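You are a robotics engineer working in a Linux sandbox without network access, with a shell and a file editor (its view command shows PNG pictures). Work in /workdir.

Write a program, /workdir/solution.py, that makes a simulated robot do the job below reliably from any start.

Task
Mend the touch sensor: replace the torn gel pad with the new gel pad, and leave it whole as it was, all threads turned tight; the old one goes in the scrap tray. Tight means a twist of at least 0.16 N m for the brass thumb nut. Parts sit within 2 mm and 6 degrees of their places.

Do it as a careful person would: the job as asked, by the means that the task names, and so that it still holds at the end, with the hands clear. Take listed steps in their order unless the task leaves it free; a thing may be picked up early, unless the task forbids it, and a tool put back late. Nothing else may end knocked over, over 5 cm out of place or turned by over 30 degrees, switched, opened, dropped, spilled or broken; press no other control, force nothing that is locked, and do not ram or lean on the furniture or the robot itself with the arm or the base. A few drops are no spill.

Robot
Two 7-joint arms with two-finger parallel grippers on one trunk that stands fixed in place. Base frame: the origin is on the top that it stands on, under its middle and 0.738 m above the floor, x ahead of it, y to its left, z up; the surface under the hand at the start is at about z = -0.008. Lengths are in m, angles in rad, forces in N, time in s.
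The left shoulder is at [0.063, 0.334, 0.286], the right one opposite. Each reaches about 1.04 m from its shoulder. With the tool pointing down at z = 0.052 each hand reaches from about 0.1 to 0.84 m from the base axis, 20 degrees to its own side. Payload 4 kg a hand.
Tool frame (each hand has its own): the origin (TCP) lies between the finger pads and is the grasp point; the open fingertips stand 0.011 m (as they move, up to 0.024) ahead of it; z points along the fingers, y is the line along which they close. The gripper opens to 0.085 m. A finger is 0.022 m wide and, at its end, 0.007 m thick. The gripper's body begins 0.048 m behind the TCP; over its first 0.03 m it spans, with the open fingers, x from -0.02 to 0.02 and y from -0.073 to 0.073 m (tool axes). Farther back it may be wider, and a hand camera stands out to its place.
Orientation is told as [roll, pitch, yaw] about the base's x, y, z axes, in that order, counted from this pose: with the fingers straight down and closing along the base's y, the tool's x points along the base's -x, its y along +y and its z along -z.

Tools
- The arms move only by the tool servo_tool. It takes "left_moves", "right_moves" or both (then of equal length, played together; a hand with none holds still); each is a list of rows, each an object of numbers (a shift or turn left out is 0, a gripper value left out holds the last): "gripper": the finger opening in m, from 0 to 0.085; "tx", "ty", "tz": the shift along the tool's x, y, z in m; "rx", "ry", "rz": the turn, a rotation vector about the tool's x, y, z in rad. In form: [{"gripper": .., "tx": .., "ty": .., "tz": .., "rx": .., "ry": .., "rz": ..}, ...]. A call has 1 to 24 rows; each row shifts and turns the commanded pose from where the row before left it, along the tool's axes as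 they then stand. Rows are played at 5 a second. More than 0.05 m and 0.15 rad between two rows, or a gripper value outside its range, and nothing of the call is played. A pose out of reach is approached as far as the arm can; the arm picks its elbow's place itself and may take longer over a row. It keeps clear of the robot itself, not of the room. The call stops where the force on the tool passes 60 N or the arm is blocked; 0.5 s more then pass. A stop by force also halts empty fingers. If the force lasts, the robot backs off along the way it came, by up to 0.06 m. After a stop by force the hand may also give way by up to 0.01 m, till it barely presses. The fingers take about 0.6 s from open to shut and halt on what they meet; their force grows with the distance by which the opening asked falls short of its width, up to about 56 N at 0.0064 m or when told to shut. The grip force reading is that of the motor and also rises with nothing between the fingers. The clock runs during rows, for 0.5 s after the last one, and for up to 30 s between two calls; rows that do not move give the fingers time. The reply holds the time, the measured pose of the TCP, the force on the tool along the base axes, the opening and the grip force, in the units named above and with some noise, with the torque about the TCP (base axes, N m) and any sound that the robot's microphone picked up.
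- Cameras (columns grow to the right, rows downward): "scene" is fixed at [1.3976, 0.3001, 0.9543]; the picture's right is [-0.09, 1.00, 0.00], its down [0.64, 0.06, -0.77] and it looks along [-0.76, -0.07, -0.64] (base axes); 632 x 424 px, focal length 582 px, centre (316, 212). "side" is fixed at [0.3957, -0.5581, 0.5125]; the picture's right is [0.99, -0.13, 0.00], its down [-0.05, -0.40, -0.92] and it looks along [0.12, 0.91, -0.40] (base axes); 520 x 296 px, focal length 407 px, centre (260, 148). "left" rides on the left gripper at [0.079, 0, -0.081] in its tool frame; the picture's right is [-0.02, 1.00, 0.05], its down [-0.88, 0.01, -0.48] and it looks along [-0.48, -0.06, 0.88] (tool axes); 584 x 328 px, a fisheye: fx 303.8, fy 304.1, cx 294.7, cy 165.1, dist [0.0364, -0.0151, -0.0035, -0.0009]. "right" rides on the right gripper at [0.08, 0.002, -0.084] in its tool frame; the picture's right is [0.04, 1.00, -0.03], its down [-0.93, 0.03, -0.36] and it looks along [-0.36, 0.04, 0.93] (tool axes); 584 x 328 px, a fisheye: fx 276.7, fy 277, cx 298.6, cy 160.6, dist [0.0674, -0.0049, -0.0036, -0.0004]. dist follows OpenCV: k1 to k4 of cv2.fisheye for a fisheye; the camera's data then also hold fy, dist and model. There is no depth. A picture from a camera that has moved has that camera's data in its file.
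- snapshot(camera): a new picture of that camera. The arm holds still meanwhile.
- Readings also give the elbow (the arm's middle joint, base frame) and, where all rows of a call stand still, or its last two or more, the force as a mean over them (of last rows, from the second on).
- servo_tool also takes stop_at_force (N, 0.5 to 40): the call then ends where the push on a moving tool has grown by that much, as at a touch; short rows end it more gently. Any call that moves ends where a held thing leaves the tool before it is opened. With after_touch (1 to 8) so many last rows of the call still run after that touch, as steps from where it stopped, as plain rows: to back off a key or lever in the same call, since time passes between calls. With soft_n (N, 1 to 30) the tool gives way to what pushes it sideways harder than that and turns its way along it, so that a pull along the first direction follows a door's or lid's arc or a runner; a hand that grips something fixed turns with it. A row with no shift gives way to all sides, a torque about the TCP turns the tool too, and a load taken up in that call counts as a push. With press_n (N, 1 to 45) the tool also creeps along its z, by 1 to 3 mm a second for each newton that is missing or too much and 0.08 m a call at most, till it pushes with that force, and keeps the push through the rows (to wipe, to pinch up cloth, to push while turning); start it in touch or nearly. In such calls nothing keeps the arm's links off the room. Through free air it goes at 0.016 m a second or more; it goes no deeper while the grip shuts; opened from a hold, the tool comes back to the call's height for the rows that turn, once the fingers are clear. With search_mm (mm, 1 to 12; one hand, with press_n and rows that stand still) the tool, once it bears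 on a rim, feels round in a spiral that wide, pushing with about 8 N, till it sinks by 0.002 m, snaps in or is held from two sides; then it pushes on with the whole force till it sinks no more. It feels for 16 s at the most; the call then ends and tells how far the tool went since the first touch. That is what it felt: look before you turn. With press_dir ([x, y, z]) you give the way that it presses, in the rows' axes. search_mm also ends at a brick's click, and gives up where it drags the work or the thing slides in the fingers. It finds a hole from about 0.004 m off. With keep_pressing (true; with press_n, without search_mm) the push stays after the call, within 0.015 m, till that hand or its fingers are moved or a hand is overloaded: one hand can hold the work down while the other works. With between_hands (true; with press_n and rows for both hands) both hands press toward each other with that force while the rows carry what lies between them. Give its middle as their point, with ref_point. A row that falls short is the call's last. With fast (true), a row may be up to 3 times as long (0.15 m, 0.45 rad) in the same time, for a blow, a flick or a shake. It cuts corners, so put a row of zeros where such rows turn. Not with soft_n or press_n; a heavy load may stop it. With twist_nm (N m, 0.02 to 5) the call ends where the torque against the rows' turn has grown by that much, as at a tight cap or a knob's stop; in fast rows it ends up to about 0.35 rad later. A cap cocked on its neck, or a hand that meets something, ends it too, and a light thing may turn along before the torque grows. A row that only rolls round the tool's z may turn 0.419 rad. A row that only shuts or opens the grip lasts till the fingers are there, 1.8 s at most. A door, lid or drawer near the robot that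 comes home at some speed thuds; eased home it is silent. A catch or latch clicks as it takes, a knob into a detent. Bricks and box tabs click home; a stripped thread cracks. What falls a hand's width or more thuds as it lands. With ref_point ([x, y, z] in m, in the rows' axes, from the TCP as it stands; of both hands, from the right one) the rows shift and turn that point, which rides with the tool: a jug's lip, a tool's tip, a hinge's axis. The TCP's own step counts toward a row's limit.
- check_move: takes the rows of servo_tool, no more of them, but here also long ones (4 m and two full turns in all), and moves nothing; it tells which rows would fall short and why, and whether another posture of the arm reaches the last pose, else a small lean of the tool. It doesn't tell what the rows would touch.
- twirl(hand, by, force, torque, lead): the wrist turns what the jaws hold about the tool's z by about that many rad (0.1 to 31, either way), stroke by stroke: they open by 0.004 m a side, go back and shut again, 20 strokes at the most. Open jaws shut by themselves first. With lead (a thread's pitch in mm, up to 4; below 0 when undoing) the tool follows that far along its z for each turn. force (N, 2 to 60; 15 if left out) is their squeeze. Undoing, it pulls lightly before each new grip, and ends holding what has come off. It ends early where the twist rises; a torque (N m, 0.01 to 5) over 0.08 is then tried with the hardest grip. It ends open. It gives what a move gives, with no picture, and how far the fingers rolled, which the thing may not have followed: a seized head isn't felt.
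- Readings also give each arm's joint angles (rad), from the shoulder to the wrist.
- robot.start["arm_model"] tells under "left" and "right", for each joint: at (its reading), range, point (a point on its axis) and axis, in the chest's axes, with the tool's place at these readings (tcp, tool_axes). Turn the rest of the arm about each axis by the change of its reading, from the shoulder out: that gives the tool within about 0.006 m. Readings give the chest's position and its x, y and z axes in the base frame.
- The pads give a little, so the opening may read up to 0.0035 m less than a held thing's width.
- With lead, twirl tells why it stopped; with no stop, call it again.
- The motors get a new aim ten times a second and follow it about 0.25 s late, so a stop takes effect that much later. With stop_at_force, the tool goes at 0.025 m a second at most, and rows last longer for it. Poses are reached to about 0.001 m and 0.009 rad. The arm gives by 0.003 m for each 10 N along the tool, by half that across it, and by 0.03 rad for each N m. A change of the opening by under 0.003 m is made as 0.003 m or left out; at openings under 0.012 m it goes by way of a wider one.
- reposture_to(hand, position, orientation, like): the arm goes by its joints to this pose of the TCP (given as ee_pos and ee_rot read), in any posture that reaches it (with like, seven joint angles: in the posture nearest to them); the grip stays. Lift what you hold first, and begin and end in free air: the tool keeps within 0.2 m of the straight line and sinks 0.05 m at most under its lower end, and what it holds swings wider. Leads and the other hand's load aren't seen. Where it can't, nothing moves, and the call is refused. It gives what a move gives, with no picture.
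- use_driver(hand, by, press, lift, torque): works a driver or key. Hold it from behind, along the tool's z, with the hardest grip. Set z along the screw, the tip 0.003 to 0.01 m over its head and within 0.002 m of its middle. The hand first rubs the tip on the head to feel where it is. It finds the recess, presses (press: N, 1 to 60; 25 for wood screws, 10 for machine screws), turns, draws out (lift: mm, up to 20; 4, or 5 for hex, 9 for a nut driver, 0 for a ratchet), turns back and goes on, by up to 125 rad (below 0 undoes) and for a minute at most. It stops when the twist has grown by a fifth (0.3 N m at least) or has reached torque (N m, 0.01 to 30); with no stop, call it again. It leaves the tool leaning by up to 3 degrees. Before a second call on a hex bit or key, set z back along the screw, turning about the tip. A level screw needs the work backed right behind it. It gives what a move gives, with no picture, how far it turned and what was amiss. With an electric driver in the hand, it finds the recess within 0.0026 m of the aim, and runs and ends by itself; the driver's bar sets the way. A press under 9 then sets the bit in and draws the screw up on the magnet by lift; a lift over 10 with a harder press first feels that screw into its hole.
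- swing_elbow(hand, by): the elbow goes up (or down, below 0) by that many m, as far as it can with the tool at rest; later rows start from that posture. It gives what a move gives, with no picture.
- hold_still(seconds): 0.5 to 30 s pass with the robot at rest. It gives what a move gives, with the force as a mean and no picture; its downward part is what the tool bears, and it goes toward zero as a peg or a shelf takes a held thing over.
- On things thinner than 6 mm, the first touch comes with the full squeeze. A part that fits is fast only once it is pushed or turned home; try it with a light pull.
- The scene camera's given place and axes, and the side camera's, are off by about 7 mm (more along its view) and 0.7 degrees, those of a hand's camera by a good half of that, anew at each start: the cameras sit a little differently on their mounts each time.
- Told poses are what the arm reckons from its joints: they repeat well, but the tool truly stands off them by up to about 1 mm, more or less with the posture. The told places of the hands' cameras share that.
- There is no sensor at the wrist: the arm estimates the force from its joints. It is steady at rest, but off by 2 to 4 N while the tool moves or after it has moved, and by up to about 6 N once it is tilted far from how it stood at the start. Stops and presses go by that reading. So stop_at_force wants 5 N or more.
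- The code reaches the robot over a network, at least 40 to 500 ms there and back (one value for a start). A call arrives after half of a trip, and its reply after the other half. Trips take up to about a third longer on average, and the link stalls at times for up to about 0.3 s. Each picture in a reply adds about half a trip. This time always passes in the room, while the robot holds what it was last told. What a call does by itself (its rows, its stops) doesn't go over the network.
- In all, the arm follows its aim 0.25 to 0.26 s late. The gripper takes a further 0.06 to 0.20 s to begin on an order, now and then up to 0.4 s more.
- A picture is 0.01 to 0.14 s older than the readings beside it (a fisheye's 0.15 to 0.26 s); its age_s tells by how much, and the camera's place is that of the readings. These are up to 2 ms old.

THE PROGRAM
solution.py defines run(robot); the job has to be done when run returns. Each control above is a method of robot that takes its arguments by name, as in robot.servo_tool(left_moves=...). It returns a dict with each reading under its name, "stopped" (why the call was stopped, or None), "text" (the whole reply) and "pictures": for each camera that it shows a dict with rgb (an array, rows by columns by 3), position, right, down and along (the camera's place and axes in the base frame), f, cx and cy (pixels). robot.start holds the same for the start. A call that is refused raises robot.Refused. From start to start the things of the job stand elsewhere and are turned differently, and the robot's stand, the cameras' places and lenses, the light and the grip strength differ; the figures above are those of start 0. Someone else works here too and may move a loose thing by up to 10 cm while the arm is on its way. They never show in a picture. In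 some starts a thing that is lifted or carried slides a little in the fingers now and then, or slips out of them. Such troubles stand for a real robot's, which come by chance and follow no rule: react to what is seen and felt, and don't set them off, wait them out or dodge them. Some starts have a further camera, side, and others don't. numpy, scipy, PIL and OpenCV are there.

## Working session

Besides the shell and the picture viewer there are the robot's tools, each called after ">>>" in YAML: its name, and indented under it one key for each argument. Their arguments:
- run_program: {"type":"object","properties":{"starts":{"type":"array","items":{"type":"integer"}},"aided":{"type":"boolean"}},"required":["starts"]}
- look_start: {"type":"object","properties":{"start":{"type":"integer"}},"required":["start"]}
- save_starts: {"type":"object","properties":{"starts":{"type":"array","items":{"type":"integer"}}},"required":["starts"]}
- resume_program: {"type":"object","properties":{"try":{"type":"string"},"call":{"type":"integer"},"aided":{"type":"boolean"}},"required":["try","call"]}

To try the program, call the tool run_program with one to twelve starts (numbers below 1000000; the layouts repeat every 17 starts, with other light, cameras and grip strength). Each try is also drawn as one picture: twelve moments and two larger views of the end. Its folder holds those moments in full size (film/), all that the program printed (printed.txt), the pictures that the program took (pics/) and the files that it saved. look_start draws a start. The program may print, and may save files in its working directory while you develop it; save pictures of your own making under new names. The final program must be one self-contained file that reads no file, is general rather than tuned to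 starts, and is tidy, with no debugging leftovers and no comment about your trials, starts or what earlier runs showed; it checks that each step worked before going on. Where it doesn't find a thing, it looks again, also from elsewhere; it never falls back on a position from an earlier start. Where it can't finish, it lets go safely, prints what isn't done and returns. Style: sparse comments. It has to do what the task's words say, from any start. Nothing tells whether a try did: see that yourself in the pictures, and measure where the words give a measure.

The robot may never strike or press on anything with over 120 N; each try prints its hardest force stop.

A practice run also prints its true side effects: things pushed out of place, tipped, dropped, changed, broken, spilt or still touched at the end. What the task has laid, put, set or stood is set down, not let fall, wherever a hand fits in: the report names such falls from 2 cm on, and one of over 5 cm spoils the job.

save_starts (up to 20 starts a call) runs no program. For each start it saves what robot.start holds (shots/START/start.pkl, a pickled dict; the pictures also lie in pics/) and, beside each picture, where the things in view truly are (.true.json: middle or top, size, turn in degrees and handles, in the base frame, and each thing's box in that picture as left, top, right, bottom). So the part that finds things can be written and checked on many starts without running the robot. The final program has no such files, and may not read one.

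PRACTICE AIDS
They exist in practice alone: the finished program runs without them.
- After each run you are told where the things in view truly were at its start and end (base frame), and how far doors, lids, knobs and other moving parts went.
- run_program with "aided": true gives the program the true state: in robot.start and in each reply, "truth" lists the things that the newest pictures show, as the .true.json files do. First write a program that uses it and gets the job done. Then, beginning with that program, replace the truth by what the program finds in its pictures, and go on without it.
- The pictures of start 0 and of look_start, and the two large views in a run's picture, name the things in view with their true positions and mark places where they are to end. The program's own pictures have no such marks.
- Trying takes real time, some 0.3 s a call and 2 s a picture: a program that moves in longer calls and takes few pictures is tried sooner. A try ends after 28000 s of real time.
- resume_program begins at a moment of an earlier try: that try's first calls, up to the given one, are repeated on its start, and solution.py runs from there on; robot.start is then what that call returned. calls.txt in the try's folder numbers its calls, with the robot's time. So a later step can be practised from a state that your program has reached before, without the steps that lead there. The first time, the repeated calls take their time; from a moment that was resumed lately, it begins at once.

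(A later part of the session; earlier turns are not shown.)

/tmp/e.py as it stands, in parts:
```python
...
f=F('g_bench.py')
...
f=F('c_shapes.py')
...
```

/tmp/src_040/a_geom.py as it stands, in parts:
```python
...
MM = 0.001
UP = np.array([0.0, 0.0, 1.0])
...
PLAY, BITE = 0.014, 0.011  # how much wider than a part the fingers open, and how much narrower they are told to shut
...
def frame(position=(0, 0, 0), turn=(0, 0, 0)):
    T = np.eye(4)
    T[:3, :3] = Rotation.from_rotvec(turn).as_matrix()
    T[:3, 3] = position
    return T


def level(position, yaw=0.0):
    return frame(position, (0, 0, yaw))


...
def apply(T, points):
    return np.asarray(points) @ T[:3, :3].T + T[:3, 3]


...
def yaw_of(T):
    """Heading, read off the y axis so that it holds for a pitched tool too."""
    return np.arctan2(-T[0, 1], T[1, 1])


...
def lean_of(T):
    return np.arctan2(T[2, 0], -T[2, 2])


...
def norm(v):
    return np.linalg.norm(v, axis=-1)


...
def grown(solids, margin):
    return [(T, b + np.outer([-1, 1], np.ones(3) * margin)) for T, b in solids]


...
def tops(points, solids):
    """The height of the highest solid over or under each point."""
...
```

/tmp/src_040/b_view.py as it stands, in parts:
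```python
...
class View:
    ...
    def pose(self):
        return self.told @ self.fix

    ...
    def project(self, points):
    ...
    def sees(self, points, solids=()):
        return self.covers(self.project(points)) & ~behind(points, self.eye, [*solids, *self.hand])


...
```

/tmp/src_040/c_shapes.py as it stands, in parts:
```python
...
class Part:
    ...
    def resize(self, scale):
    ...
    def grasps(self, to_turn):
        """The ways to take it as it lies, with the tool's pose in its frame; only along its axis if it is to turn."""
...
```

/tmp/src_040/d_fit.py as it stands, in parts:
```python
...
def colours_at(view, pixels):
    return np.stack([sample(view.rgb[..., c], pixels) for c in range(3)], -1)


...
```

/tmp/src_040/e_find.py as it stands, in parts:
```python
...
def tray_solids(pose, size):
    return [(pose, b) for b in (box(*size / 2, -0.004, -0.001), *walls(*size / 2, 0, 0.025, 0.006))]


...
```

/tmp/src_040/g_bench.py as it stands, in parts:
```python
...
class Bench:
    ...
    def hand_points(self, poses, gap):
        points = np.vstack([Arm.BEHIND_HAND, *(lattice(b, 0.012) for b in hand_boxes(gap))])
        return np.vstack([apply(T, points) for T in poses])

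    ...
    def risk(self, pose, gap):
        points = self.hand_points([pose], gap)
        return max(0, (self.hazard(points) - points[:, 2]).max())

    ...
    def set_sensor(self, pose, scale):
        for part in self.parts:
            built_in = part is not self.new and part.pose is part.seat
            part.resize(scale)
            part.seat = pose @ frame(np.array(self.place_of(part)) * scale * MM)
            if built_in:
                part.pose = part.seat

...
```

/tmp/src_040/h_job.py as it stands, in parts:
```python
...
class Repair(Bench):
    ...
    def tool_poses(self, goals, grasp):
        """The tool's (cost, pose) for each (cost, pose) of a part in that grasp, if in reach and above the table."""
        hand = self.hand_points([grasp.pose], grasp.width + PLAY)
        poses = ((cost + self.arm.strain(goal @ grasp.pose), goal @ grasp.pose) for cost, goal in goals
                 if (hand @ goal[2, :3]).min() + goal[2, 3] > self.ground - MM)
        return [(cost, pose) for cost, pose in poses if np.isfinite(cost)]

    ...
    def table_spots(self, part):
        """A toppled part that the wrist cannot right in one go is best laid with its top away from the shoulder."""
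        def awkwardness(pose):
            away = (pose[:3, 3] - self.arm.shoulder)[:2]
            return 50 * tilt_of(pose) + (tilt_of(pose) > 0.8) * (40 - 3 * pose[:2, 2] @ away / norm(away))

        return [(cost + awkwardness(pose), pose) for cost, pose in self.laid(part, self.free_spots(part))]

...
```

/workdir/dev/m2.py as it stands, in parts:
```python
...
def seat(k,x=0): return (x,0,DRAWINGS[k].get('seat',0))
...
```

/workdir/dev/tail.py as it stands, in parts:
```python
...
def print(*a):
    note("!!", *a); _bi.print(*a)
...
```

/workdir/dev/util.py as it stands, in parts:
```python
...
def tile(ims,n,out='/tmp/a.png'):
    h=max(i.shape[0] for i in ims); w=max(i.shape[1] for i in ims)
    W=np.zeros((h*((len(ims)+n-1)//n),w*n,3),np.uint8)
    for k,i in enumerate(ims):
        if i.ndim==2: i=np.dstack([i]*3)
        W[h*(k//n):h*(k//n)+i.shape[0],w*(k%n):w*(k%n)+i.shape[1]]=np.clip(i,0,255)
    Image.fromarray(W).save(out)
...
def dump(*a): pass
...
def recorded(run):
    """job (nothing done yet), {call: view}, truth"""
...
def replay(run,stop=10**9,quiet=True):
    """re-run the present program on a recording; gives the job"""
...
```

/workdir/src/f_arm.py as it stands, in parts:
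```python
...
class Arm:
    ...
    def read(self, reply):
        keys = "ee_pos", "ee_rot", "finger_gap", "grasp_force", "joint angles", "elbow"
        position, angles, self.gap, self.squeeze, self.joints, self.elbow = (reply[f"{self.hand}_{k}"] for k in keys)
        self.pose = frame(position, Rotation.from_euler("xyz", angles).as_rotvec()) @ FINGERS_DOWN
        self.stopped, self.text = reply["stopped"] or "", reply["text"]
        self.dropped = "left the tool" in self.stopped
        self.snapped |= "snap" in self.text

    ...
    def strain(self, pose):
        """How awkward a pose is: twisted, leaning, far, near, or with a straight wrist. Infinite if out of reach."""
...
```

View /tmp/a.png

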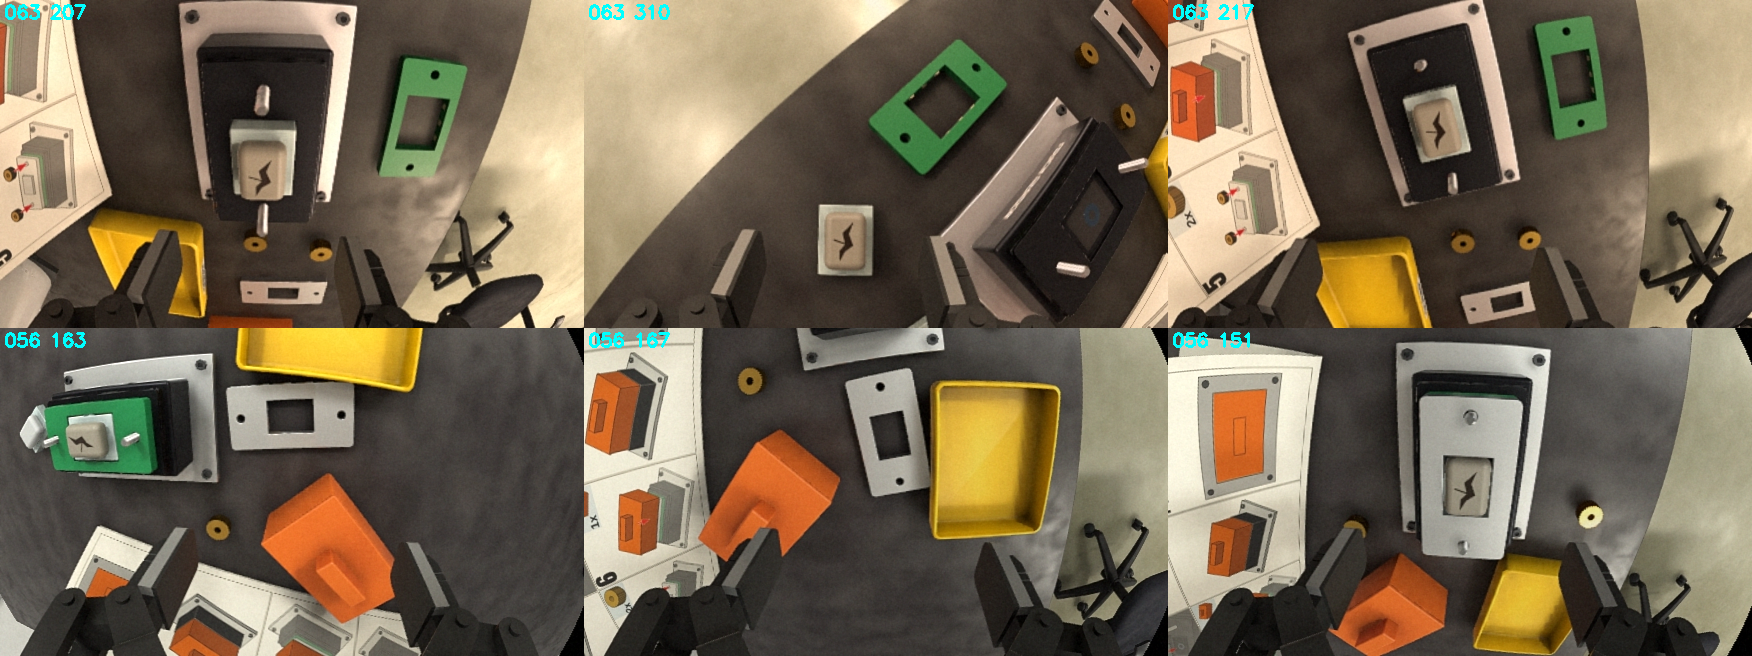

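```bash
cd /workdir/dev && cat > t34.py <<'EOF'
from util import *
job=replay('040_start3056',167)
p=job.plate; print(p.pose[:3,3],p.flat, job.arm.hand)
job.arm=job.main_arm
spots=job.table_spots(p); print(len(spots),[ (round(c,1),np.round(T[:2,3],3)) for c,T in sorted(spots,key=lambda x:x[0])[:5]])
solids=grown(job.solids(p),(3*MM,3*MM,0))
names=[(q.name,s) for q in job.parts if q.pose is not None and q is not p for s in q.solids()]+[('tray',s) for s in tray_solids(*job.tray)]
for g in p.grasps(False):
    T=p.pose@g.pose; s=job.arm.strain(T)
    if not np.isfinite(s) or abs(lean_of(T))>0.25: continue
    pts=job.hand_points([T],g.width+PLAY); hit={n for n,s_ in names if (pts[:,2]<tops(pts,grown([s_],(3*MM,3*MM,0)))-MM).any()}
    print(round(g.width*1000),np.round(g.pose[:3,3]*1000),round(np.degrees(yaw_of(g.pose))),round(lean_of(T),1),round(s,1),'risk',round(job.risk(T,g.width+PLAY),3),hit,round(pts[:,2].min()-job.ground,4),len(job.tool_poses([(0,p.pose)],g)))
t=job.table; im=np.dstack([t.mask*120,np.clip(t.hazard,0,1)*800,(tops(t.grid,job.solids())>-0.5)*255]); tile([cv2.resize(im.astype(np.uint8),None,fx=3,fy=3,interpolation=0)[::-1]],1)
EOF
python3 t34.py
cat > t35.py <<'EOF'
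from util import *
import re
from multiprocessing import Pool
def hsv(c): return cv2.cvtColor(np.float32(c).reshape(1,-1,3)/255,cv2.COLOR_RGB2HSV)[0]
def one(f):
    run=f.split('/')[-2]; log=open(f).read().split('\n')
    S=[l for l in log if '] sensor [' in l]
    if len(S)<5: return None
    nums=[float(x) for x in re.findall(r'-?\d+\.\d*',S[-1].split('sensor')[1])][:11]
    job,views,T=recorded(run)
    first=sorted(views)[:3]; views[first[0]].fix[:]=frame(nums[5:8],nums[8:11])
    job.set_sensor(level(nums[:3],np.radians(nums[3])),nums[4])
    pts=apply(job.base.pose,job.base.face)
    per=[np.median(colours_at(views[n],views[n].project(pts[views[n].sees(pts+UP*MM,job.solids())])),0) for n in first]
    white=np.median(np.vstack([colours_at(views[n],views[n].project(pts[views[n].sees(pts+UP*MM,job.solids())])) for n in first]),0)
    out=[]
    for l in log:
        m=re.match(r'\[\s*(\d+).*\] inspect (.*?) \[(.*?)\] \[(.*?)\]',l)
        if not m or float(m[3].split()[0])<0.8 or int(m[1]) not in views: continue
        part=next(p for p in job.parts if p.name==m[2]); pos=np.array(m[4].split(),float); v=views[int(m[1])]
        if norm(pos[:2]-part.seat[:2,3])<0.003: pose=part.seat
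        elif part.kind=='nut': pose=level(pos)
        else: continue
        q=apply(pose,part.face); q=q[v.sees(q)]
        if len(q): out.append((part.name if part.kind=='pad' else part.kind,np.median(colours_at(v,v.project(q)),0)))
    return run,white,per,out
def safe(f):
    try: return one(f)
    except Exception as e: return None
fs=[f for f in sorted(glob.glob('/workdir/runs/*/log.txt')) if int(f.split('/')[3][:3])>=10]
with Pool(8) as p: R=[r for r in p.map(safe,fs) if r]
pickle.dump(R,open('/tmp/colours.pkl','wb'))
print(len(R),len({r[0][4:] for r in R}))
W=np.array([r[1]/r[1].max() for r in R]); print('white',np.percentile(W,[0,5,50,95,100],axis=0))
print('view spread',np.percentile([np.ptp([c/c.mean() for c in r[2]],axis=0).max() for r in R],[50,90,100]))
for kind in ('hood','nut','plate','ring','torn gel pad','new gel pad'):
    for tag in('raw','wb'):
        C=np.array([np.minimum(255,c*(r[1].max()/r[1] if tag=='wb' else 1)) for r in R for k,c in r[3] if k==kind]); H=hsv(C)
        print(kind,tag,len(C),*[np.round(np.percentile(H[:,i],[0,2,50,98,100]),2 if i else 0) for i in range(3)])
EOF
python3 t35.py
```

```text
clamp plate: stopped in row 10 (left hand): the held thing left the tool; the commanded pose is now the measured one
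replay ended 168 servo_tool
[ 0.5047  0.2742 -0.0039] True left
80 [(np.float64(1.8), array([0.368, 0.176])), (np.float64(1.8), array([0.368, 0.176])), (np.float64(1.8), array([0.368, 0.176])), (np.float64(1.8), array([0.368, 0.176])), (np.float64(1.9), array([0.383, 0.176]))]
56 [ 0.  0. 22.] 0 -0.0 2.3 risk 0 {'tray', 'dust hood'} 0.0056 1
56 [ 0.  0. 24.] 0 -0.0 2.3 risk 0 {'tray', 'dust hood'} 0.0081 1
56 [ 4.  0. 23.] 0 0.2 3.5 risk 0 {'tray', 'dust hood'} 0.0053 1
56 [ 4.  0. 26.] 0 0.2 3.5 risk 0 {'tray', 'dust hood'} 0.0078 1
56 [-4.  0. 23.] 0 -0.2 2.7 risk 0 {'tray', 'dust hood'} 0.0053 1
56 [-4.  0. 26.] 0 -0.2 2.7 risk 0 {'tray', 'dust hood'} 0.0078 1
56 [ 0.  0. 22.] 180 0.0 0.5 risk 0 {'tray', 'dust hood'} 0.0056 1
56 [ 0.  0. 24.] 180 0.0 0.5 risk 0 {'tray', 'dust hood'} 0.0081 1
56 [-4.  0. 23.] 180 0.2 1.2 risk 0 {'tray', 'dust hood'} 0.0053 1
56 [-4.  0. 26.] 180 0.2 1.2 risk 0 {'tray', 'dust hood'} 0.0078 1
56 [ 4. -0. 23.] 180 -0.2 1.0 risk 0 {'light ring', 'torn gel pad', 'tray', 'dust hood', 'base'} 0.0053 1
56 [ 4. -0. 26.] 180 -0.2 1.0 risk 0 {'light ring', 'torn gel pad', 'tray', 'dust hood', 'base'} 0.0078 1
56 [27.  0. 22.] 0 -0.0 2.4 risk 0 {'tray', 'dust hood'} 0.0056 1
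56 [27.  0. 24.] 0 -0.0 2.4 risk 0 {'tray', 'dust hood'} 0.0081 1
56 [31.  0. 23.] 0 0.2 3.7 risk 0 {'tray', 'dust hood'} 0.0053 1
56 [31.  0. 26.] 0 0.2 3.7 risk 0 {'tray', 'dust hood'} 0.0078 1
56 [23.  0. 23.] 0 -0.2 2.8 risk 0 {'tray', 'dust hood'} 0.0053 1
56 [23.  0. 26.] 0 -0.2 2.8 risk 0 {'tray', 'dust hood'} 0.0078 1
56 [27.  0. 22.] 180 0.0 0.4 risk 0 {'tray', 'dust hood'} 0.0056 1
56 [27.  0. 24.] 180 0.0 0.4 risk 0 {'tray', 'dust hood'} 0.0081 1
56 [23.  0. 23.] 180 0.2 1.2 risk 0 {'tray', 'dust hood'} 0.0053 1
56 [23.  0. 26.] 180 0.2 1.2 risk 0 {'tray', 'dust hood'} 0.0078 1
56 [31. -0. 23.] 180 -0.2 0.9 risk 0 {'light ring', 'torn gel pad', 'tray', 'dust hood', 'base'} 0.0053 1
56 [31. -0. 26.] 180 -0.2 0.9 risk 0 {'light ring', 'torn gel pad', 'tray', 'dust hood', 'base'} 0.0078 1
56 [-27.   0.  22.] 0 -0.0 2.2 risk 0 {'dust hood'} 0.0056 1
56 [-27.   0.  24.] 0 -0.0 2.2 risk 0 {'dust hood'} 0.0081 1
56 [-23.   0.  23.] 0 0.2 3.2 risk 0 {'dust hood'} 0.0053 1
56 [-23.   0.  26.] 0 0.2 3.2 risk 0 {'dust hood'} 0.0078 1
56 [-31.   0.  23.] 0 -0.2 2.5 risk 0 {'dust hood'} 0.0053 1
56 [-31.   0.  26.] 0 -0.2 2.5 risk 0 {'dust hood'} 0.0078 1
56 [-27.   0.  22.] 180 0.0 0.5 risk 0 {'dust hood'} 0.0056 1
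56 [-27.   0.  24.] 180 0.0 0.5 risk 0 {'dust hood'} 0.0081 1
56 [-31.   0.  23.] 180 0.2 1.3 risk 0 {'dust hood'} 0.0053 1
56 [-31.   0.  26.] 180 0.2 1.3 risk 0 {'dust hood'} 0.0078 1
56 [-23.  -0.  23.] 180 -0.2 1.0 risk 0 {'light ring', 'dust hood', 'base'} 0.0053 1
56 [-23.  -0.  26.] 180 -0.2 1.0 risk 0 {'light ring', 'dust hood', 'base'} 0.0078 1
34 [-37.   0.  25.] 90 -0.0 0.1 risk 0 {'tray', 'dust hood'} 0.0039 1
34 [-37.   0.  28.] 90 -0.0 0.1 risk 0 {'tray', 'dust hood'} 0.0064 1
34 [-37.   5.  27.] 90 0.2 2.1 risk 0 {'tray', 'dust hood'} 0.0037 1
34 [-37.   5.  29.] 90 0.2 2.0 risk 0 {'tray', 'dust hood'} 0.0062 1
34 [-37.  -5.  27.] 90 -0.2 0.7 risk 0 {'tray'} 0.0037 1
34 [-37.  -5.  29.] 90 -0.2 0.7 risk 0 {'tray'} 0.0062 1
34 [37.  0. 25.] 90 -0.0 0.2 risk 0 {'light ring', 'dust hood', 'base'} 0.0039 1
34 [37.  0. 28.] 90 -0.0 0.2 risk 0 {'light ring', 'dust hood', 'base'} 0.0064 1
34 [37.  5. 27.] 90 0.2 1.2 risk 0 {'light ring', 'dust hood', 'base'} 0.0037 1
34 [37.  5. 29.] 90 0.2 1.1 risk 0 {'light ring', 'dust hood', 'base'} 0.0062 1
34 [37. -5. 27.] 90 -0.2 0.8 risk 0 {'light ring', 'base'} 0.0037 1
34 [37. -5. 29.] 90 -0.2 0.8 risk 0 {'light ring', 'base'} 0.0062 1
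34 [37.  5. 27.] -90 -0.2 3.8 risk 0 {'light ring', 'dust hood', 'base'} 0.0037 1
34 [37.  5. 29.] -90 -0.2 3.7 risk 0 {'light ring', 'dust hood', 'base'} 0.0062 1
13 [  0. -21.  26.] 0 -0.0 2.3 risk 0 {'tray', 'dust hood'} 0.0026 1
13 [  0. -21.  29.] 0 -0.0 2.3 risk 0 {'tray', 'dust hood'} 0.0051 1
13 [  5. -21.  28.] 0 0.2 3.1 risk 0 {'tray', 'dust hood'} 0.0024 1
13 [  5. -21.  30.] 0 0.2 3.1 risk 0 {'tray', 'dust hood'} 0.0049 1
13 [ -5. -21.  28.] 0 -0.2 2.6 risk 0 {'tray', 'dust hood'} 0.0024 1
13 [ -5. -21.  30.] 0 -0.2 2.6 risk 0 {'tray', 'dust hood'} 0.0049 1
13 [  0. -21.  26.] 180 0.0 0.5 risk 0 {'tray', 'dust hood'} 0.0026 1
13 [  0. -21.  29.] 180 0.0 0.5 risk 0 {'tray', 'dust hood'} 0.0051 1
13 [ -5. -21.  28.] 180 0.2 1.2 risk 0 {'tray', 'dust hood'} 0.0024 1
13 [ -5. -21.  30.] 180 0.2 1.2 risk 0 {'tray', 'dust hood'} 0.0049 1
13 [  5. -21.  28.] 180 -0.2 1.0 risk 0 {'light ring', 'torn gel pad', 'tray', 'dust hood', 'base'} 0.0024 1
13 [  5. -21.  30.] 180 -0.2 1.0 risk 0 {'tray', 'torn gel pad', 'dust hood', 'base'} 0.0049 1
13 [ 0. 21. 26.] 0 -0.0 2.4 risk 0 {'dust hood'} 0.0026 1
13 [ 0. 21. 29.] 0 -0.0 2.4 risk 0 {'dust hood'} 0.0051 1
13 [ 5. 21. 28.] 0 0.2 3.8 risk 0 {'dust hood'} 0.0024 1
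13 [ 5. 21. 30.] 0 0.2 3.8 risk 0 {'dust hood'} 0.0049 1
13 [-5. 21. 28.] 0 -0.2 2.8 risk 0 {'dust hood'} 0.0024 1
13 [-5. 21. 30.] 0 -0.2 2.8 risk 0 {'dust hood'} 0.0049 1
13 [ 0. 21. 26.] 180 0.0 0.5 risk 0 {'dust hood'} 0.0026 1
13 [ 0. 21. 29.] 180 0.0 0.5 risk 0 {'dust hood'} 0.0051 1
13 [-5. 21. 28.] 180 0.2 1.3 risk 0 {'dust hood'} 0.0024 1
13 [-5. 21. 30.] 180 0.2 1.3 risk 0 {'dust hood'} 0.0049 1
13 [ 5. 21. 28.] 180 -0.2 1.0 risk 0 {'light ring', 'torn gel pad', 'dust hood', 'base'} 0.0024 1
13 [ 5. 21. 30.] 180 -0.2 1.0 risk 0 {'torn gel pad', 'dust hood', 'base'} 0.0049 1
125 78
white [[0.8898 0.718  0.661 ]
 [0.9223 0.8208 0.7265]
 [1.     0.9415 0.9063]
 [1.     1.     1.    ]
 [1.     1.     1.    ]]
view spread [0.0607 0.2229 0.2855]
hood raw 178 [17. 17. 25. 31. 31.] [0.63 0.67 0.8  0.91 0.93] [0.45 0.63 0.81 1.   1.  ]
hood wb 178 [18. 18. 26. 35. 37.] [0.66 0.67 0.78 0.9  0.91] [0.49 0.63 0.81 1.   1.  ]
nut raw 655 [35. 36. 41. 49. 55.] [0.44 0.56 0.68 0.78 0.79] [0.24 0.29 0.41 0.76 1.  ]
nut wb 655 [38. 39. 44. 55. 62.] [0.2  0.54 0.64 0.74 0.75] [0.26 0.31 0.42 0.76 1.  ]
plate raw 148 [  0.  10. 151. 336. 350.] [0.   0.01 0.06 0.16 0.22] [0.41 0.45 0.6  0.76 0.83]
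plate wb 148 [149. 161. 199. 231. 233.] [0.02 0.02 0.08 0.26 0.33] [0.41 0.45 0.63 0.85 0.96]
ring raw 142 [125. 132. 139. 149. 233.] [0.04 0.53 0.63 0.69 0.7 ] [0.28 0.32 0.42 0.55 0.57]
ring wb 142 [134. 135. 143. 153. 202.] [0.22 0.57 0.65 0.72 0.74] [0.3  0.33 0.44 0.59 0.7 ]
torn gel pad raw 76 [ 14.  15.  48. 142. 347.] [0.02 0.02 0.13 0.27 0.33] [0.36 0.44 0.54 0.68 0.69]
torn gel pad wb 76 [ 19.  28.  59. 194. 199.] [0.02 0.02 0.09 0.15 0.21] [0.4  0.45 0.54 0.71 0.76]
new gel pad raw 60 [  5.  22. 178. 342. 345.] [0.02 0.02 0.06 0.15 0.16] [0.57 0.58 0.71 0.9  0.91]
new gel pad wb 60 [165. 173. 202. 227. 228.] [0.03 0.03 0.09 0.23 0.25] [0.57 0.58 0.75 1.   1.  ]
```

View /tmp/a.png

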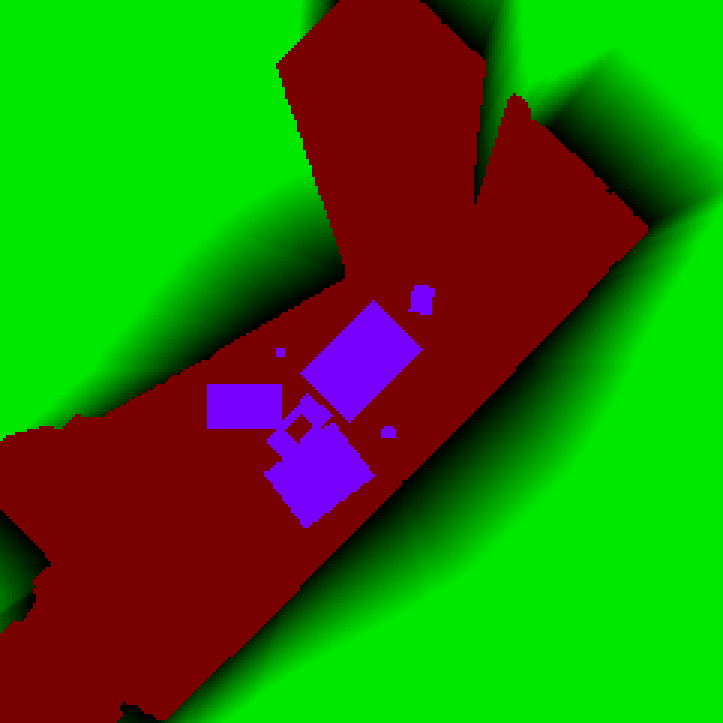

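```bash
cd /workdir && grep -n "def fetch" -A48 src/h_job.py; cat dev/tail.py
```

```text
288:    def fetch(self, part):
289-        """Have the other arm lay the part where the main one can take it."""
290-        spots = self.table_spots(part)
291-        self.use(next(arm for arm in self.arms if arm is not self.main_arm))
292-        grasp = self.plan(part, spots)
293-        if grasp is None:
294-            raise Lost(f"the {part.name} cannot be grasped where it lies")
295-        self.pick(part, grasp)
296-        self.lift()
297-        self.set_down(self.carry(spots, 0.025))
298-
299-    def bring(self, part, goals, put, done):
300-        """Move the part, until it has been set down and is seen to be where it belongs."""
301-        note("=== bring", part.name, put.__name__)
302-        placed, looks, self.barred = False, 0, []
303-        for _ in range(14):
304-            try:
305-                self.use(self.main_arm)
306-                self.take_stock()
307-                if placed and done(part):
308-                    return
309-                self.arm.untangle()
310-                grasp, way = self.plan(part, goals(part)), put
311-                if grasp is None:
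312-                    grasp, way = self.plan(part, self.table_spots(part)), self.put_aside
313-                if grasp is None:
314-                    self.fetch(part)
315-                    continue
316-                # Glare may spoil the look from above each time; the two side looks of the stocktaking then do.
317-                looks += 1
318-                if looks <= 3:
319-                    self.inspect(part, grasp)
320-                placed, looks = False, 0
321-                self.pick(part, grasp)
322-                way(part)
323-                placed = True
324-                self.inspect(part, self.grasp)
325-                part.strayed |= not done(part)
326-            except (Trouble, self.robot.Refused) as trouble:
327-                print(f"{part.name}: {trouble}")
328-                self.free_hand()
329-        raise Lost(f"the {part.name} could not be brought to its place")
330-
331-    def take_off(self, part):
332-        self.bring(part, self.table_spots, self.put_aside, self.set_aside)
333-
334-    def scrap(self, part):
335-        self.find_tray()
336-        self.bring(part, self.tray_spots, self.put_in_tray, self.in_tray)


# ---- development harness
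import time as _time, pickle as _pickle, traceback as _tb, builtins as _bi
np.set_printoptions(precision=4, suppress=True, linewidth=250)
_T0 = _time.time(); _LIMIT = 2600; _LOG = []; _REC = [None]
def note(*a):
    if len(a) == 1 and not isinstance(a[0], str):
        if not a[0]: return
        a = a[0]
    r = _REC[0]
    _LOG.append((f"[{r.n:3d} {r.t:6.1f}] " if r else "") + " ".join(("%.4f" % x if isinstance(x, float) else str(x)) for x in a).replace("\n", " | ").replace("np.float64", "").replace("array", ""))
def print(*a):
    note("!!", *a); _bi.print(*a)
def dump(job, views):
    g = job.table.grid; acc = np.zeros((*g.shape[:2], 3)); n = np.zeros(g.shape[:2])
    for v in views:
        s = v.sees(g); acc += colours_at(v, v.project(g)) * s[..., None]; n += s
    im = acc / np.maximum(n, 1)[..., None]; im[job.table.mask, 2] += 80
    cv2.imwrite("table.png", np.uint8(np.clip(im, 0, 255))[::-1, :, ::-1])
class _Rec:
    def __init__(s, robot):
        s.r, s.n, s.t, s.calls = robot, 0, 0.0, []
        s.start, s.Refused = robot.start, robot.Refused
        s.keep("start", {}, robot.start)
    def keep(s, name, k, d):
        d = dict(d); d["pictures"] = {c: {**{a: b for a, b in p.items() if a != "rgb"}, "png": cv2.imencode(".png", np.asarray(p["rgb"], np.uint8))[1].tobytes()} for c, p in (d.get("pictures") or {}).items()}
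        s.calls.append((name, k, d))
    def __getattr__(s, name):
        def call(**k):
            if _time.time() - _T0 > _LIMIT: raise RuntimeError("out of time")
            d = getattr(s.r, name)(**k); s.n += 1; s.t = d.get("t", s.t); s.keep(name, k, d)
            if "heard" in d.get("text", ""): note("   HEARD", d["text"].split("heard")[-1][:40])
            return d
        return call
_run = run
def run(robot):
    r = _REC[0] = _Rec(robot)
    try: _run(r)
    except Exception: print(_tb.format_exc()[-900:])
    _bi.print("wall", round(_time.time() - _T0))
    open("log.txt", "w").write("\n".join(_LOG) + "\n"); _pickle.dump(r.calls, open("rec.pkl", "wb"))
```

```bash
cd /workdir && ls src dev && wc -l src/* && cat src/h_job.py
```

```text
dev:
build.py
calls.py
drop1.py
drop2.py
drop3.py
drop4.py
drop5.py
drops.py
e1.py
e2.py
e3.py
ed.py
ends.py
lint.py
m1.py
m2.py
m3.py
m4.py
m5.py
mkslip.py
mont.py
moved.py
nutcalls.py
only_survey.py
resume.py
s1
sheet.py
show.py
slips.py
stats.py
t1.py
t10.py
t11.py
t12.py
t13.py
t14.py
t15.py
t16.py
t17.py
t18.py
t19.py
t2.py
t20.py
t21.py
t22.py
t23.py
t24.py
t25.py
t26.py
t27.py
t3.py
t30.py
t31.py
t32.py
t33.py
t34.py
t35.py
t4.py
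t5.py
t6.py
t7.py
t8.py
t9.py
tables.py
tail.py
util.py
x1.py
x2.py
x3.py
x4.py
x5.py
x6.py
xlib.py

src:
a_geom.py
b_view.py
c_shapes.py
d_fit.py
e_find.py
f_arm.py
g_bench.py
h_job.py
  185 src/a_geom.py
   72 src/b_view.py
  182 src/c_shapes.py
  117 src/d_fit.py
  193 src/e_find.py
  207 src/f_arm.py
  428 src/g_bench.py
  381 src/h_job.py
 1765 total
# ---------------------------------------------------------------- the repair

class Repair(Bench):
    def __init__(self, robot):
        super().__init__(robot)
        self.failed_grasps = []

    def tool_poses(self, goals, grasp):
        """The tool's (cost, pose) for each (cost, pose) of a part in that grasp, if in reach and above the table."""
        hand = self.hand_points([grasp.pose], grasp.width + PLAY)
        poses = ((cost + self.arm.strain(goal @ grasp.pose), goal @ grasp.pose) for cost, goal in goals
                 if (hand @ goal[2, :3]).min() + goal[2, 3] > self.ground - MM)
        return [(cost, pose) for cost, pose in poses if np.isfinite(cost)]

    def destination(self, part, goals, grasp):
        return next(self.attainable(self.tool_poses(goals, grasp), grasp.width + PLAY, part), None)

    def plan(self, part, goals):
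        """A grasp that serves both where the part lies and at one of the goals, or None."""
        turns = all_round(24)[:12] if part.kind == "nut" else [0]
        alike, options = [(0, part.pose @ level((0, 0, 0), turn)) for turn in turns], []
        to_seat = any(apart(goal, part.seat) < MM for _, goal in goals)

        def tried(pose):
            return sum(apart(pose, T) < 0.012 and turn_between(pose, T) < 0.3 for T in self.failed_grasps)

        def hindrance(option):
            grasp, *ends = option
            best = (next(self.clear_poses(end, grasp.width + PLAY, part), [np.inf])[0] for end in ends)
            return sum(best) - sum(map(least_cost, ends))

        for grasp in part.grasps(to_turn=part.on_stud or part.kind == "nut" and to_seat):
            here = [(cost + 4 * tried(pose), pose) for cost, pose in self.tool_poses(alike, grasp)]
            there = here and self.tool_poses(goals, grasp)
            if there:
                options.append((grasp.cost + least_cost(here) + least_cost(there), (grasp, here, there)))
        for _, (grasp, here, _) in itertools.islice(best_first(options, hindrance), 400):
            pose = next(self.attainable(here, grasp.width + PLAY, part), None)
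            if pose is not None and self.destination(part, goals, grasp) is not None:
                part.pose = pose @ inv(grasp.pose)
                return grasp
        return None

    # ------------------------------------------------------------ goals

    def laid(self, part, spots):
        if not part.toppled:
            return spots
        tipping = 0.85 * np.arctan2(*part.size[1:])
        steady = [posture for posture in part.postures() if not tipping < tilt_of(posture) < 1.5]
        return [(cost, spot @ posture @ level((0, 0, 0), turn))
                for posture in steady for turn in all_round(2) for cost, spot in spots]

    def table_spots(self, part):
        """A toppled part that the wrist cannot right in one go is best laid with its top away from the shoulder."""
        def awkwardness(pose):
            away = (pose[:3, 3] - self.arm.shoulder)[:2]
            return 50 * tilt_of(pose) + (tilt_of(pose) > 0.8) * (40 - 3 * pose[:2, 2] @ away / norm(away))

        return [(cost + awkwardness(pose), pose) for cost, pose in self.laid(part, self.free_spots(part))]

    def tray_spots(self, part):
        pose, size = self.tray
        return self.laid(part, [(20 * abs(x), pose @ level((x, 0, 0), yaw))
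                                for x in (0, -size[0] / 6, size[0] / 6) for yaw in all_round(12)])

    def seats(self, part):
        """None for a part that lies askew: it is laid flat first."""
        return [(0 if part.small else 2.5 * turn, part.seat @ level((0, 0, 0), turn))
                for turn in all_round(12 if part.kind == "nut" else 2) if part.flat]

    def set_aside(self, part):
        return part.flat and part.pose[2, 3] < self.ground + 0.03 and apart(part.pose, self.base.pose) > 0.05

    def in_tray(self, part):
        pose, size = self.tray
        points = apply(inv(pose) @ part.pose, part.body)
        return (np.abs(points[:, :2]) < size / 2).all() and points[:, 2].min() < 0.006

    def installed(self, part):
        return part.seated and (part.fastened or part.kind not in ("nut", "hood"))

    # ------------------------------------------------------------ handling

    @property
    def carried(self):
        return self.arm.pose @ inv(self.grasp.pose)

    def inspect(self, part, grasp):
        """Look at a part that lies flat from just above that grasp, and correct its pose."""
        if not part.flat:
            return
        gap, others = min(0.085, grasp.width + 0.03), self.solids(part)
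        stations = (raised(part.pose @ grasp.pose, dz) for dz in (0.06, 0.045, 0.08, 0.03))
        above = next(self.attainable(self.in_reach(stations), gap), None)
        part.strayed = True
        if above is None:
            raise Trouble("there is no room to look at it")
        self.go(above, gap)
        view = self.arm.view()
        poses = [fit_part([view], part, part.pose, others, free=(2,) if part.on_stud else FLAT, reaches=reaches)
                 for reaches in ((3, 2, 2), (8, 5, 3, 2), (16, 10, 5, 3, 2))]
        scores = [agreement(view, part, pose, others) - 0.03 * k for k, pose in enumerate(poses)]
        pose = poses[np.argmax(scores)]
        note("inspect", part.name, np.round(scores, 2), pose[:3, 3], np.round((inv(part.pose) @ pose)[:3, 3] / MM, 1), round(np.degrees(yaw_of(inv(part.pose) @ pose)), 1))
        if max(scores) < 0.65 or not self.right_one(view, part, pose):
            raise Trouble("it is not seen where it should be")
        part.pose, part.strayed = pose, False

    def holds(self, grasp):
        return self.arm.squeeze > 8 and abs(self.arm.gap - grasp.width) < 3 * MM

    def withdrawn(self, part, pose):
        """The tool drawn off the part: straight back from the hollow hood, else upward along the finger pads."""
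        return frame(-0.05 * pose[:3, 2] if part is self.hood else 0.04 * (UP - pose[2, 1] * pose[:3, 1])) @ pose

    def pick(self, part, grasp):
        arm, screwed, pose = self.arm, part.on_stud, part.pose @ grasp.pose
        if screwed:
            pose = self.over_stud(part, yaw_of(pose), 5.5 * MM)
        self.go(self.withdrawn(part, pose), grasp.width + PLAY)
        part.strayed, part.fastened = True, False
        self.failed_grasps.append(pose)
        with self.heading_for(pose):
            if arm.touch_down(pose, step=5 * MM, beyond=0) and arm.pose[2, 3] > pose[2, 3] + 2 * MM:
                raise self.bumped()
        if screwed:
            self.unscrew(part)
        arm.grip(grasp.width - BITE)
        note("   grip", arm.gap, arm.squeeze, grasp.width, np.round((inv(pose) @ arm.pose)[:3, 3] / MM, 1), "twist", round(arm.twist(pose), 2), round(lean_of(pose), 2), round(slant_of(pose), 2), np.round(grasp.pose[:3, 3] / MM))
        if not self.holds(grasp):
            part.missed += [] if part.seated else [part.pose]
            raise Trouble("the fingers missed it")
        self.failed_grasps, part.missed = [], []
        in_hand = inv(grasp.pose)
        if not screwed:
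            in_hand[[0, 2], 3] = (inv(arm.pose) @ part.pose)[[0, 2], 3]
        self.held, self.grasp = part, grasp._replace(pose=inv(in_hand))

    def lift(self):
        if apart(self.arm.pose, self.base.pose) > 0.06:
            self.arm.move(raised(self.arm.aim, 0.03), step=0.01)
        elif not self.arm.pull_up(0.03, tries=4):
            raise Trouble("it is stuck")

    def carry(self, goals, hover):
        """Take the held part to above the best of the goals; gives the tool's pose at the goal."""
        pose = self.destination(self.held, goals, self.grasp)
        if pose is None:
            raise Trouble("its place is out of reach")
        self.go(raised(pose, hover))
        return pose

    def release(self, pose):
        """Let go of the part, which has come to rest with the tool near that pose."""
        part, arm, self.held = self.held, self.arm, None
        part.pose = pose @ inv(self.grasp.pose)
        part.pose[:2, 3] = self.carried[:2, 3]
        arm.grip(self.grasp.width + PLAY)
        arm.move(self.withdrawn(part, arm.aim), step=0.01)

    def set_down(self, pose):
        if not self.arm.touch_down(pose):
            raise Trouble("nothing bears it there")
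        early = self.arm.pose[2, 3] - pose[2, 3] - 6.5 * MM
        if early > 0 and early > self.sag():
            raise self.bumped()
        self.release(pose)

    def put_aside(self, part):
        self.lift()
        self.set_down(self.carry(self.table_spots(part), 0.025))

    def put_in_tray(self, part):
        self.lift()
        pose = self.carry(self.tray_spots(part), 0.04)
        if not tray_shown(self.arm.view(), *self.tray, grown(part.solids(self.carried), 0.005)):
            self.find_tray()
            pose = self.carry(self.tray_spots(part), 0.04)
        self.set_down(pose)

    def sag(self):
        """How much lower the held part is seen in the fingers than it was taken; infinite if it lies askew."""
        arm, part, others = self.arm, self.held, self.solids()
        view, start = arm.view(), self.carried
        if part.kind == "nut":
            start = start @ level((0, 0, 0), yaw_of(self.grasp.pose))
        poses = [fit_part([view], part, start, others, free=(0, 2), reaches=reaches)
                 for reaches in ((3, 2, 2), (8, 5, 3, 2), (20, 12, 6, 3, 2))]
        scores = [agreement(view, part, pose, others) - 0.04 * k for k, pose in enumerate(poses)]
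        aside, _, up = (inv(start) @ poses[np.argmax(scores)])[:3, 3]
        note("   in hand", np.round(scores, 2), round(aside / MM, 1), round(up / MM, 1))
        return -up if self.holds(self.grasp) and max(scores) > 0.45 and abs(aside) < 3 * MM else np.inf

    def put_on_seat(self, part):
        arm = self.arm
        self.lift()
        stud_top = tops(self.nuts[0].seat[None, :3, 3], self.solids())[0]
        pose = self.carry(self.seats(part), stud_top + 0.015 - part.seat[2, 3])
        if self.sag() > (3 * MM if part.small else part.proud):
            raise Trouble("it lies badly in the fingers")
        arm.snapped = False
        doubtful = part.proud - 2.2 * MM * (part.kind == "nut")
        arm.touch_down(pose, step=1.5 * MM, early=doubtful)
        before = np.inf
        while pose[2, 3] + doubtful < arm.pose[2, 3] < before - 1.5 * MM:
            before = arm.pose[2, 3]
            arm.press(12, search_mm=3)
        if arm.pose[2, 3] > pose[2, 3] + part.proud:
            raise Trouble("it did not go on")
        if part.kind == "nut":
            return self.screw_on(part, pose)
        if part is self.hood:
            self.snap_on(part)
        self.release(pose)

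    def snap_on(self, hood):
        arm = self.arm
        for force in (20, 34, 45):
            arm.press(force)
            if arm.snapped:
                break
        else:
            arm.servo([{"tz": 0.5 * MM}] * 5 + [{"tz": 0.0}] * 3)
        arm.press(3)
        hood.fastened = arm.snapped

    # ------------------------------------------------------------ the nuts

    def over_stud(self, nut, yaw, tips):
        """The tool's pose with the fingertips that high over the plate, where they pass over the gel."""
        return tool(nut.seat[:3, 3] + UP * (tips + tip_reach(nut.size[0])), yaw)

    def unscrew(self, nut):
        arm = self.arm
        for k in range(8):
            arm.twirl(by=-31.0, lead=-1.0, force=30 if k < 4 else 60)
            if "come off" in arm.stopped:
                return
            if "nothing" in arm.stopped:
                break
            if k or arm.stopped:
                # At the end of its thread the nut may want a firmer pull than the twirl gives.
                arm.grip(nut.size[0] - BITE)
                if arm.pull_up(4 * MM, tries=1):
                    return
                arm.grip(nut.size[0] + 0.01)
                arm.forget_aim(strained=True)
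            arm.move(self.over_stud(nut, yaw_of(arm.pose), 5.5 * MM))
        raise Trouble("it did not come off its stud")

    def screw_on(self, nut, pose):
        arm = self.arm
        # The thread is started under a light push, before the fingers first let go.
        arm.press(5, roll=1.8)
        self.held, nut.pose = None, pose @ inv(self.grasp.pose)
        arm.grip(nut.size[0] + 0.01)
        arm.forget_aim(strained=True)
        for _ in range(8):
            arm.move(self.over_stud(nut, yaw_of(arm.pose), 7.5 * MM))
            arm.twirl(by=12.5, lead=1.0, torque=TIGHT, force=30)
            nut.fastened = "twist" in arm.stopped
            if arm.stopped:
                break
        arm.grip(nut.size[0] + PLAY)
        arm.move(raised(arm.aim, 0.03), step=0.01)

    # ------------------------------------------------------------ the steps

    def free_hand(self):
        """Set down whatever is still held, and rise."""
        arm, part = self.arm, self.held
        if not self.table:
            return
        for _ in range(3):
            if self.held and arm.squeeze > 8:
                with suppress(Trouble):
                    return self.put_aside(part)
        if self.held and arm.squeeze > 8:
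            arm.touch_down(at_height(arm.aim, self.ground), step=3 * MM, beyond=0)
            self.release(arm.pose)
        if self.held:
            pose, self.held = self.carried, None
            part.pose = level([*pose[:2, 3], self.support(part, pose)], yaw_of(pose))
        arm.grip(arm.gap + PLAY)
        arm.move(raised(arm.aim, 0.04), step=0.01)

    def fetch(self, part):
        """Have the other arm lay the part where the main one can take it."""
        spots = self.table_spots(part)
        self.use(next(arm for arm in self.arms if arm is not self.main_arm))
        grasp = self.plan(part, spots)
        if grasp is None:
            raise Lost(f"the {part.name} cannot be grasped where it lies")
        self.pick(part, grasp)
        self.lift()
        self.set_down(self.carry(spots, 0.025))

    def bring(self, part, goals, put, done):
        """Move the part, until it has been set down and is seen to be where it belongs."""
        note("=== bring", part.name, put.__name__)
        placed, looks, self.barred = False, 0, []
        for _ in range(14):
            try:
                self.use(self.main_arm)
                self.take_stock()
                if placed and done(part):
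                    return
                self.arm.untangle()
                grasp, way = self.plan(part, goals(part)), put
                if grasp is None:
                    grasp, way = self.plan(part, self.table_spots(part)), self.put_aside
                if grasp is None:
                    self.fetch(part)
                    continue
                # Glare may spoil the look from above each time; the two side looks of the stocktaking then do.
                looks += 1
                if looks <= 3:
                    self.inspect(part, grasp)
                placed, looks = False, 0
                self.pick(part, grasp)
                way(part)
                placed = True
                self.inspect(part, self.grasp)
                part.strayed |= not done(part)
            except (Trouble, self.robot.Refused) as trouble:
                print(f"{part.name}: {trouble}")
                self.free_hand()
        raise Lost(f"the {part.name} could not be brought to its place")

    def take_off(self, part):
        self.bring(part, self.table_spots, self.put_aside, self.set_aside)

    def scrap(self, part):
        self.find_tray()
        self.bring(part, self.tray_spots, self.put_in_tray, self.in_tray)
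        self.find_tray()
        if not self.in_tray(part):
            part.strayed = True
            raise Trouble("the tray has been moved")

    def install(self, part):
        self.bring(part, self.seats, self.put_on_seat, self.installed)

    def steps(self):
        clamp = [*self.nuts, self.plate, self.ring]
        yield "find the sensor, the new pad and the tray", self.survey
        yield "take off the dust hood", self.take_off, self.hood
        yield "find the studs", self.measure_studs
        for part in clamp:
            yield f"take off the {part.name}", self.take_off, part
        yield "put the torn gel pad in the scrap tray", self.scrap, self.torn
        for part in (self.new, *clamp[::-1], self.hood):
            yield f"fit the {part.name}", self.install, part

    def persist(self, name, step, *parts):
        for _ in range(3):
            try:
                return step(*parts)
            except (Trouble, self.robot.Refused) as trouble:
                print(f"Trying to {name}: {trouble}")
                self.free_hand()
        raise Lost(f"it was not possible to {name}")


def run(robot):
    job = Repair(robot)
    steps = list(job.steps())
    try:
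        while steps:
            job.persist(*steps[0])
            steps.pop(0)
        print("The sensor is mended, and the torn pad is in the scrap tray.")
    except (Lost, Trouble, robot.Refused) as reason:
        print(f"Stopped: {reason}. Not done: {'; '.join(step[0] for step in steps)}.")
    try:
        job.free_hand()
        for arm in job.arms:
            arm.stow()
    except (Trouble, robot.Refused) as reason:
        print(f"The hands could not be drawn back: {reason}.")
```

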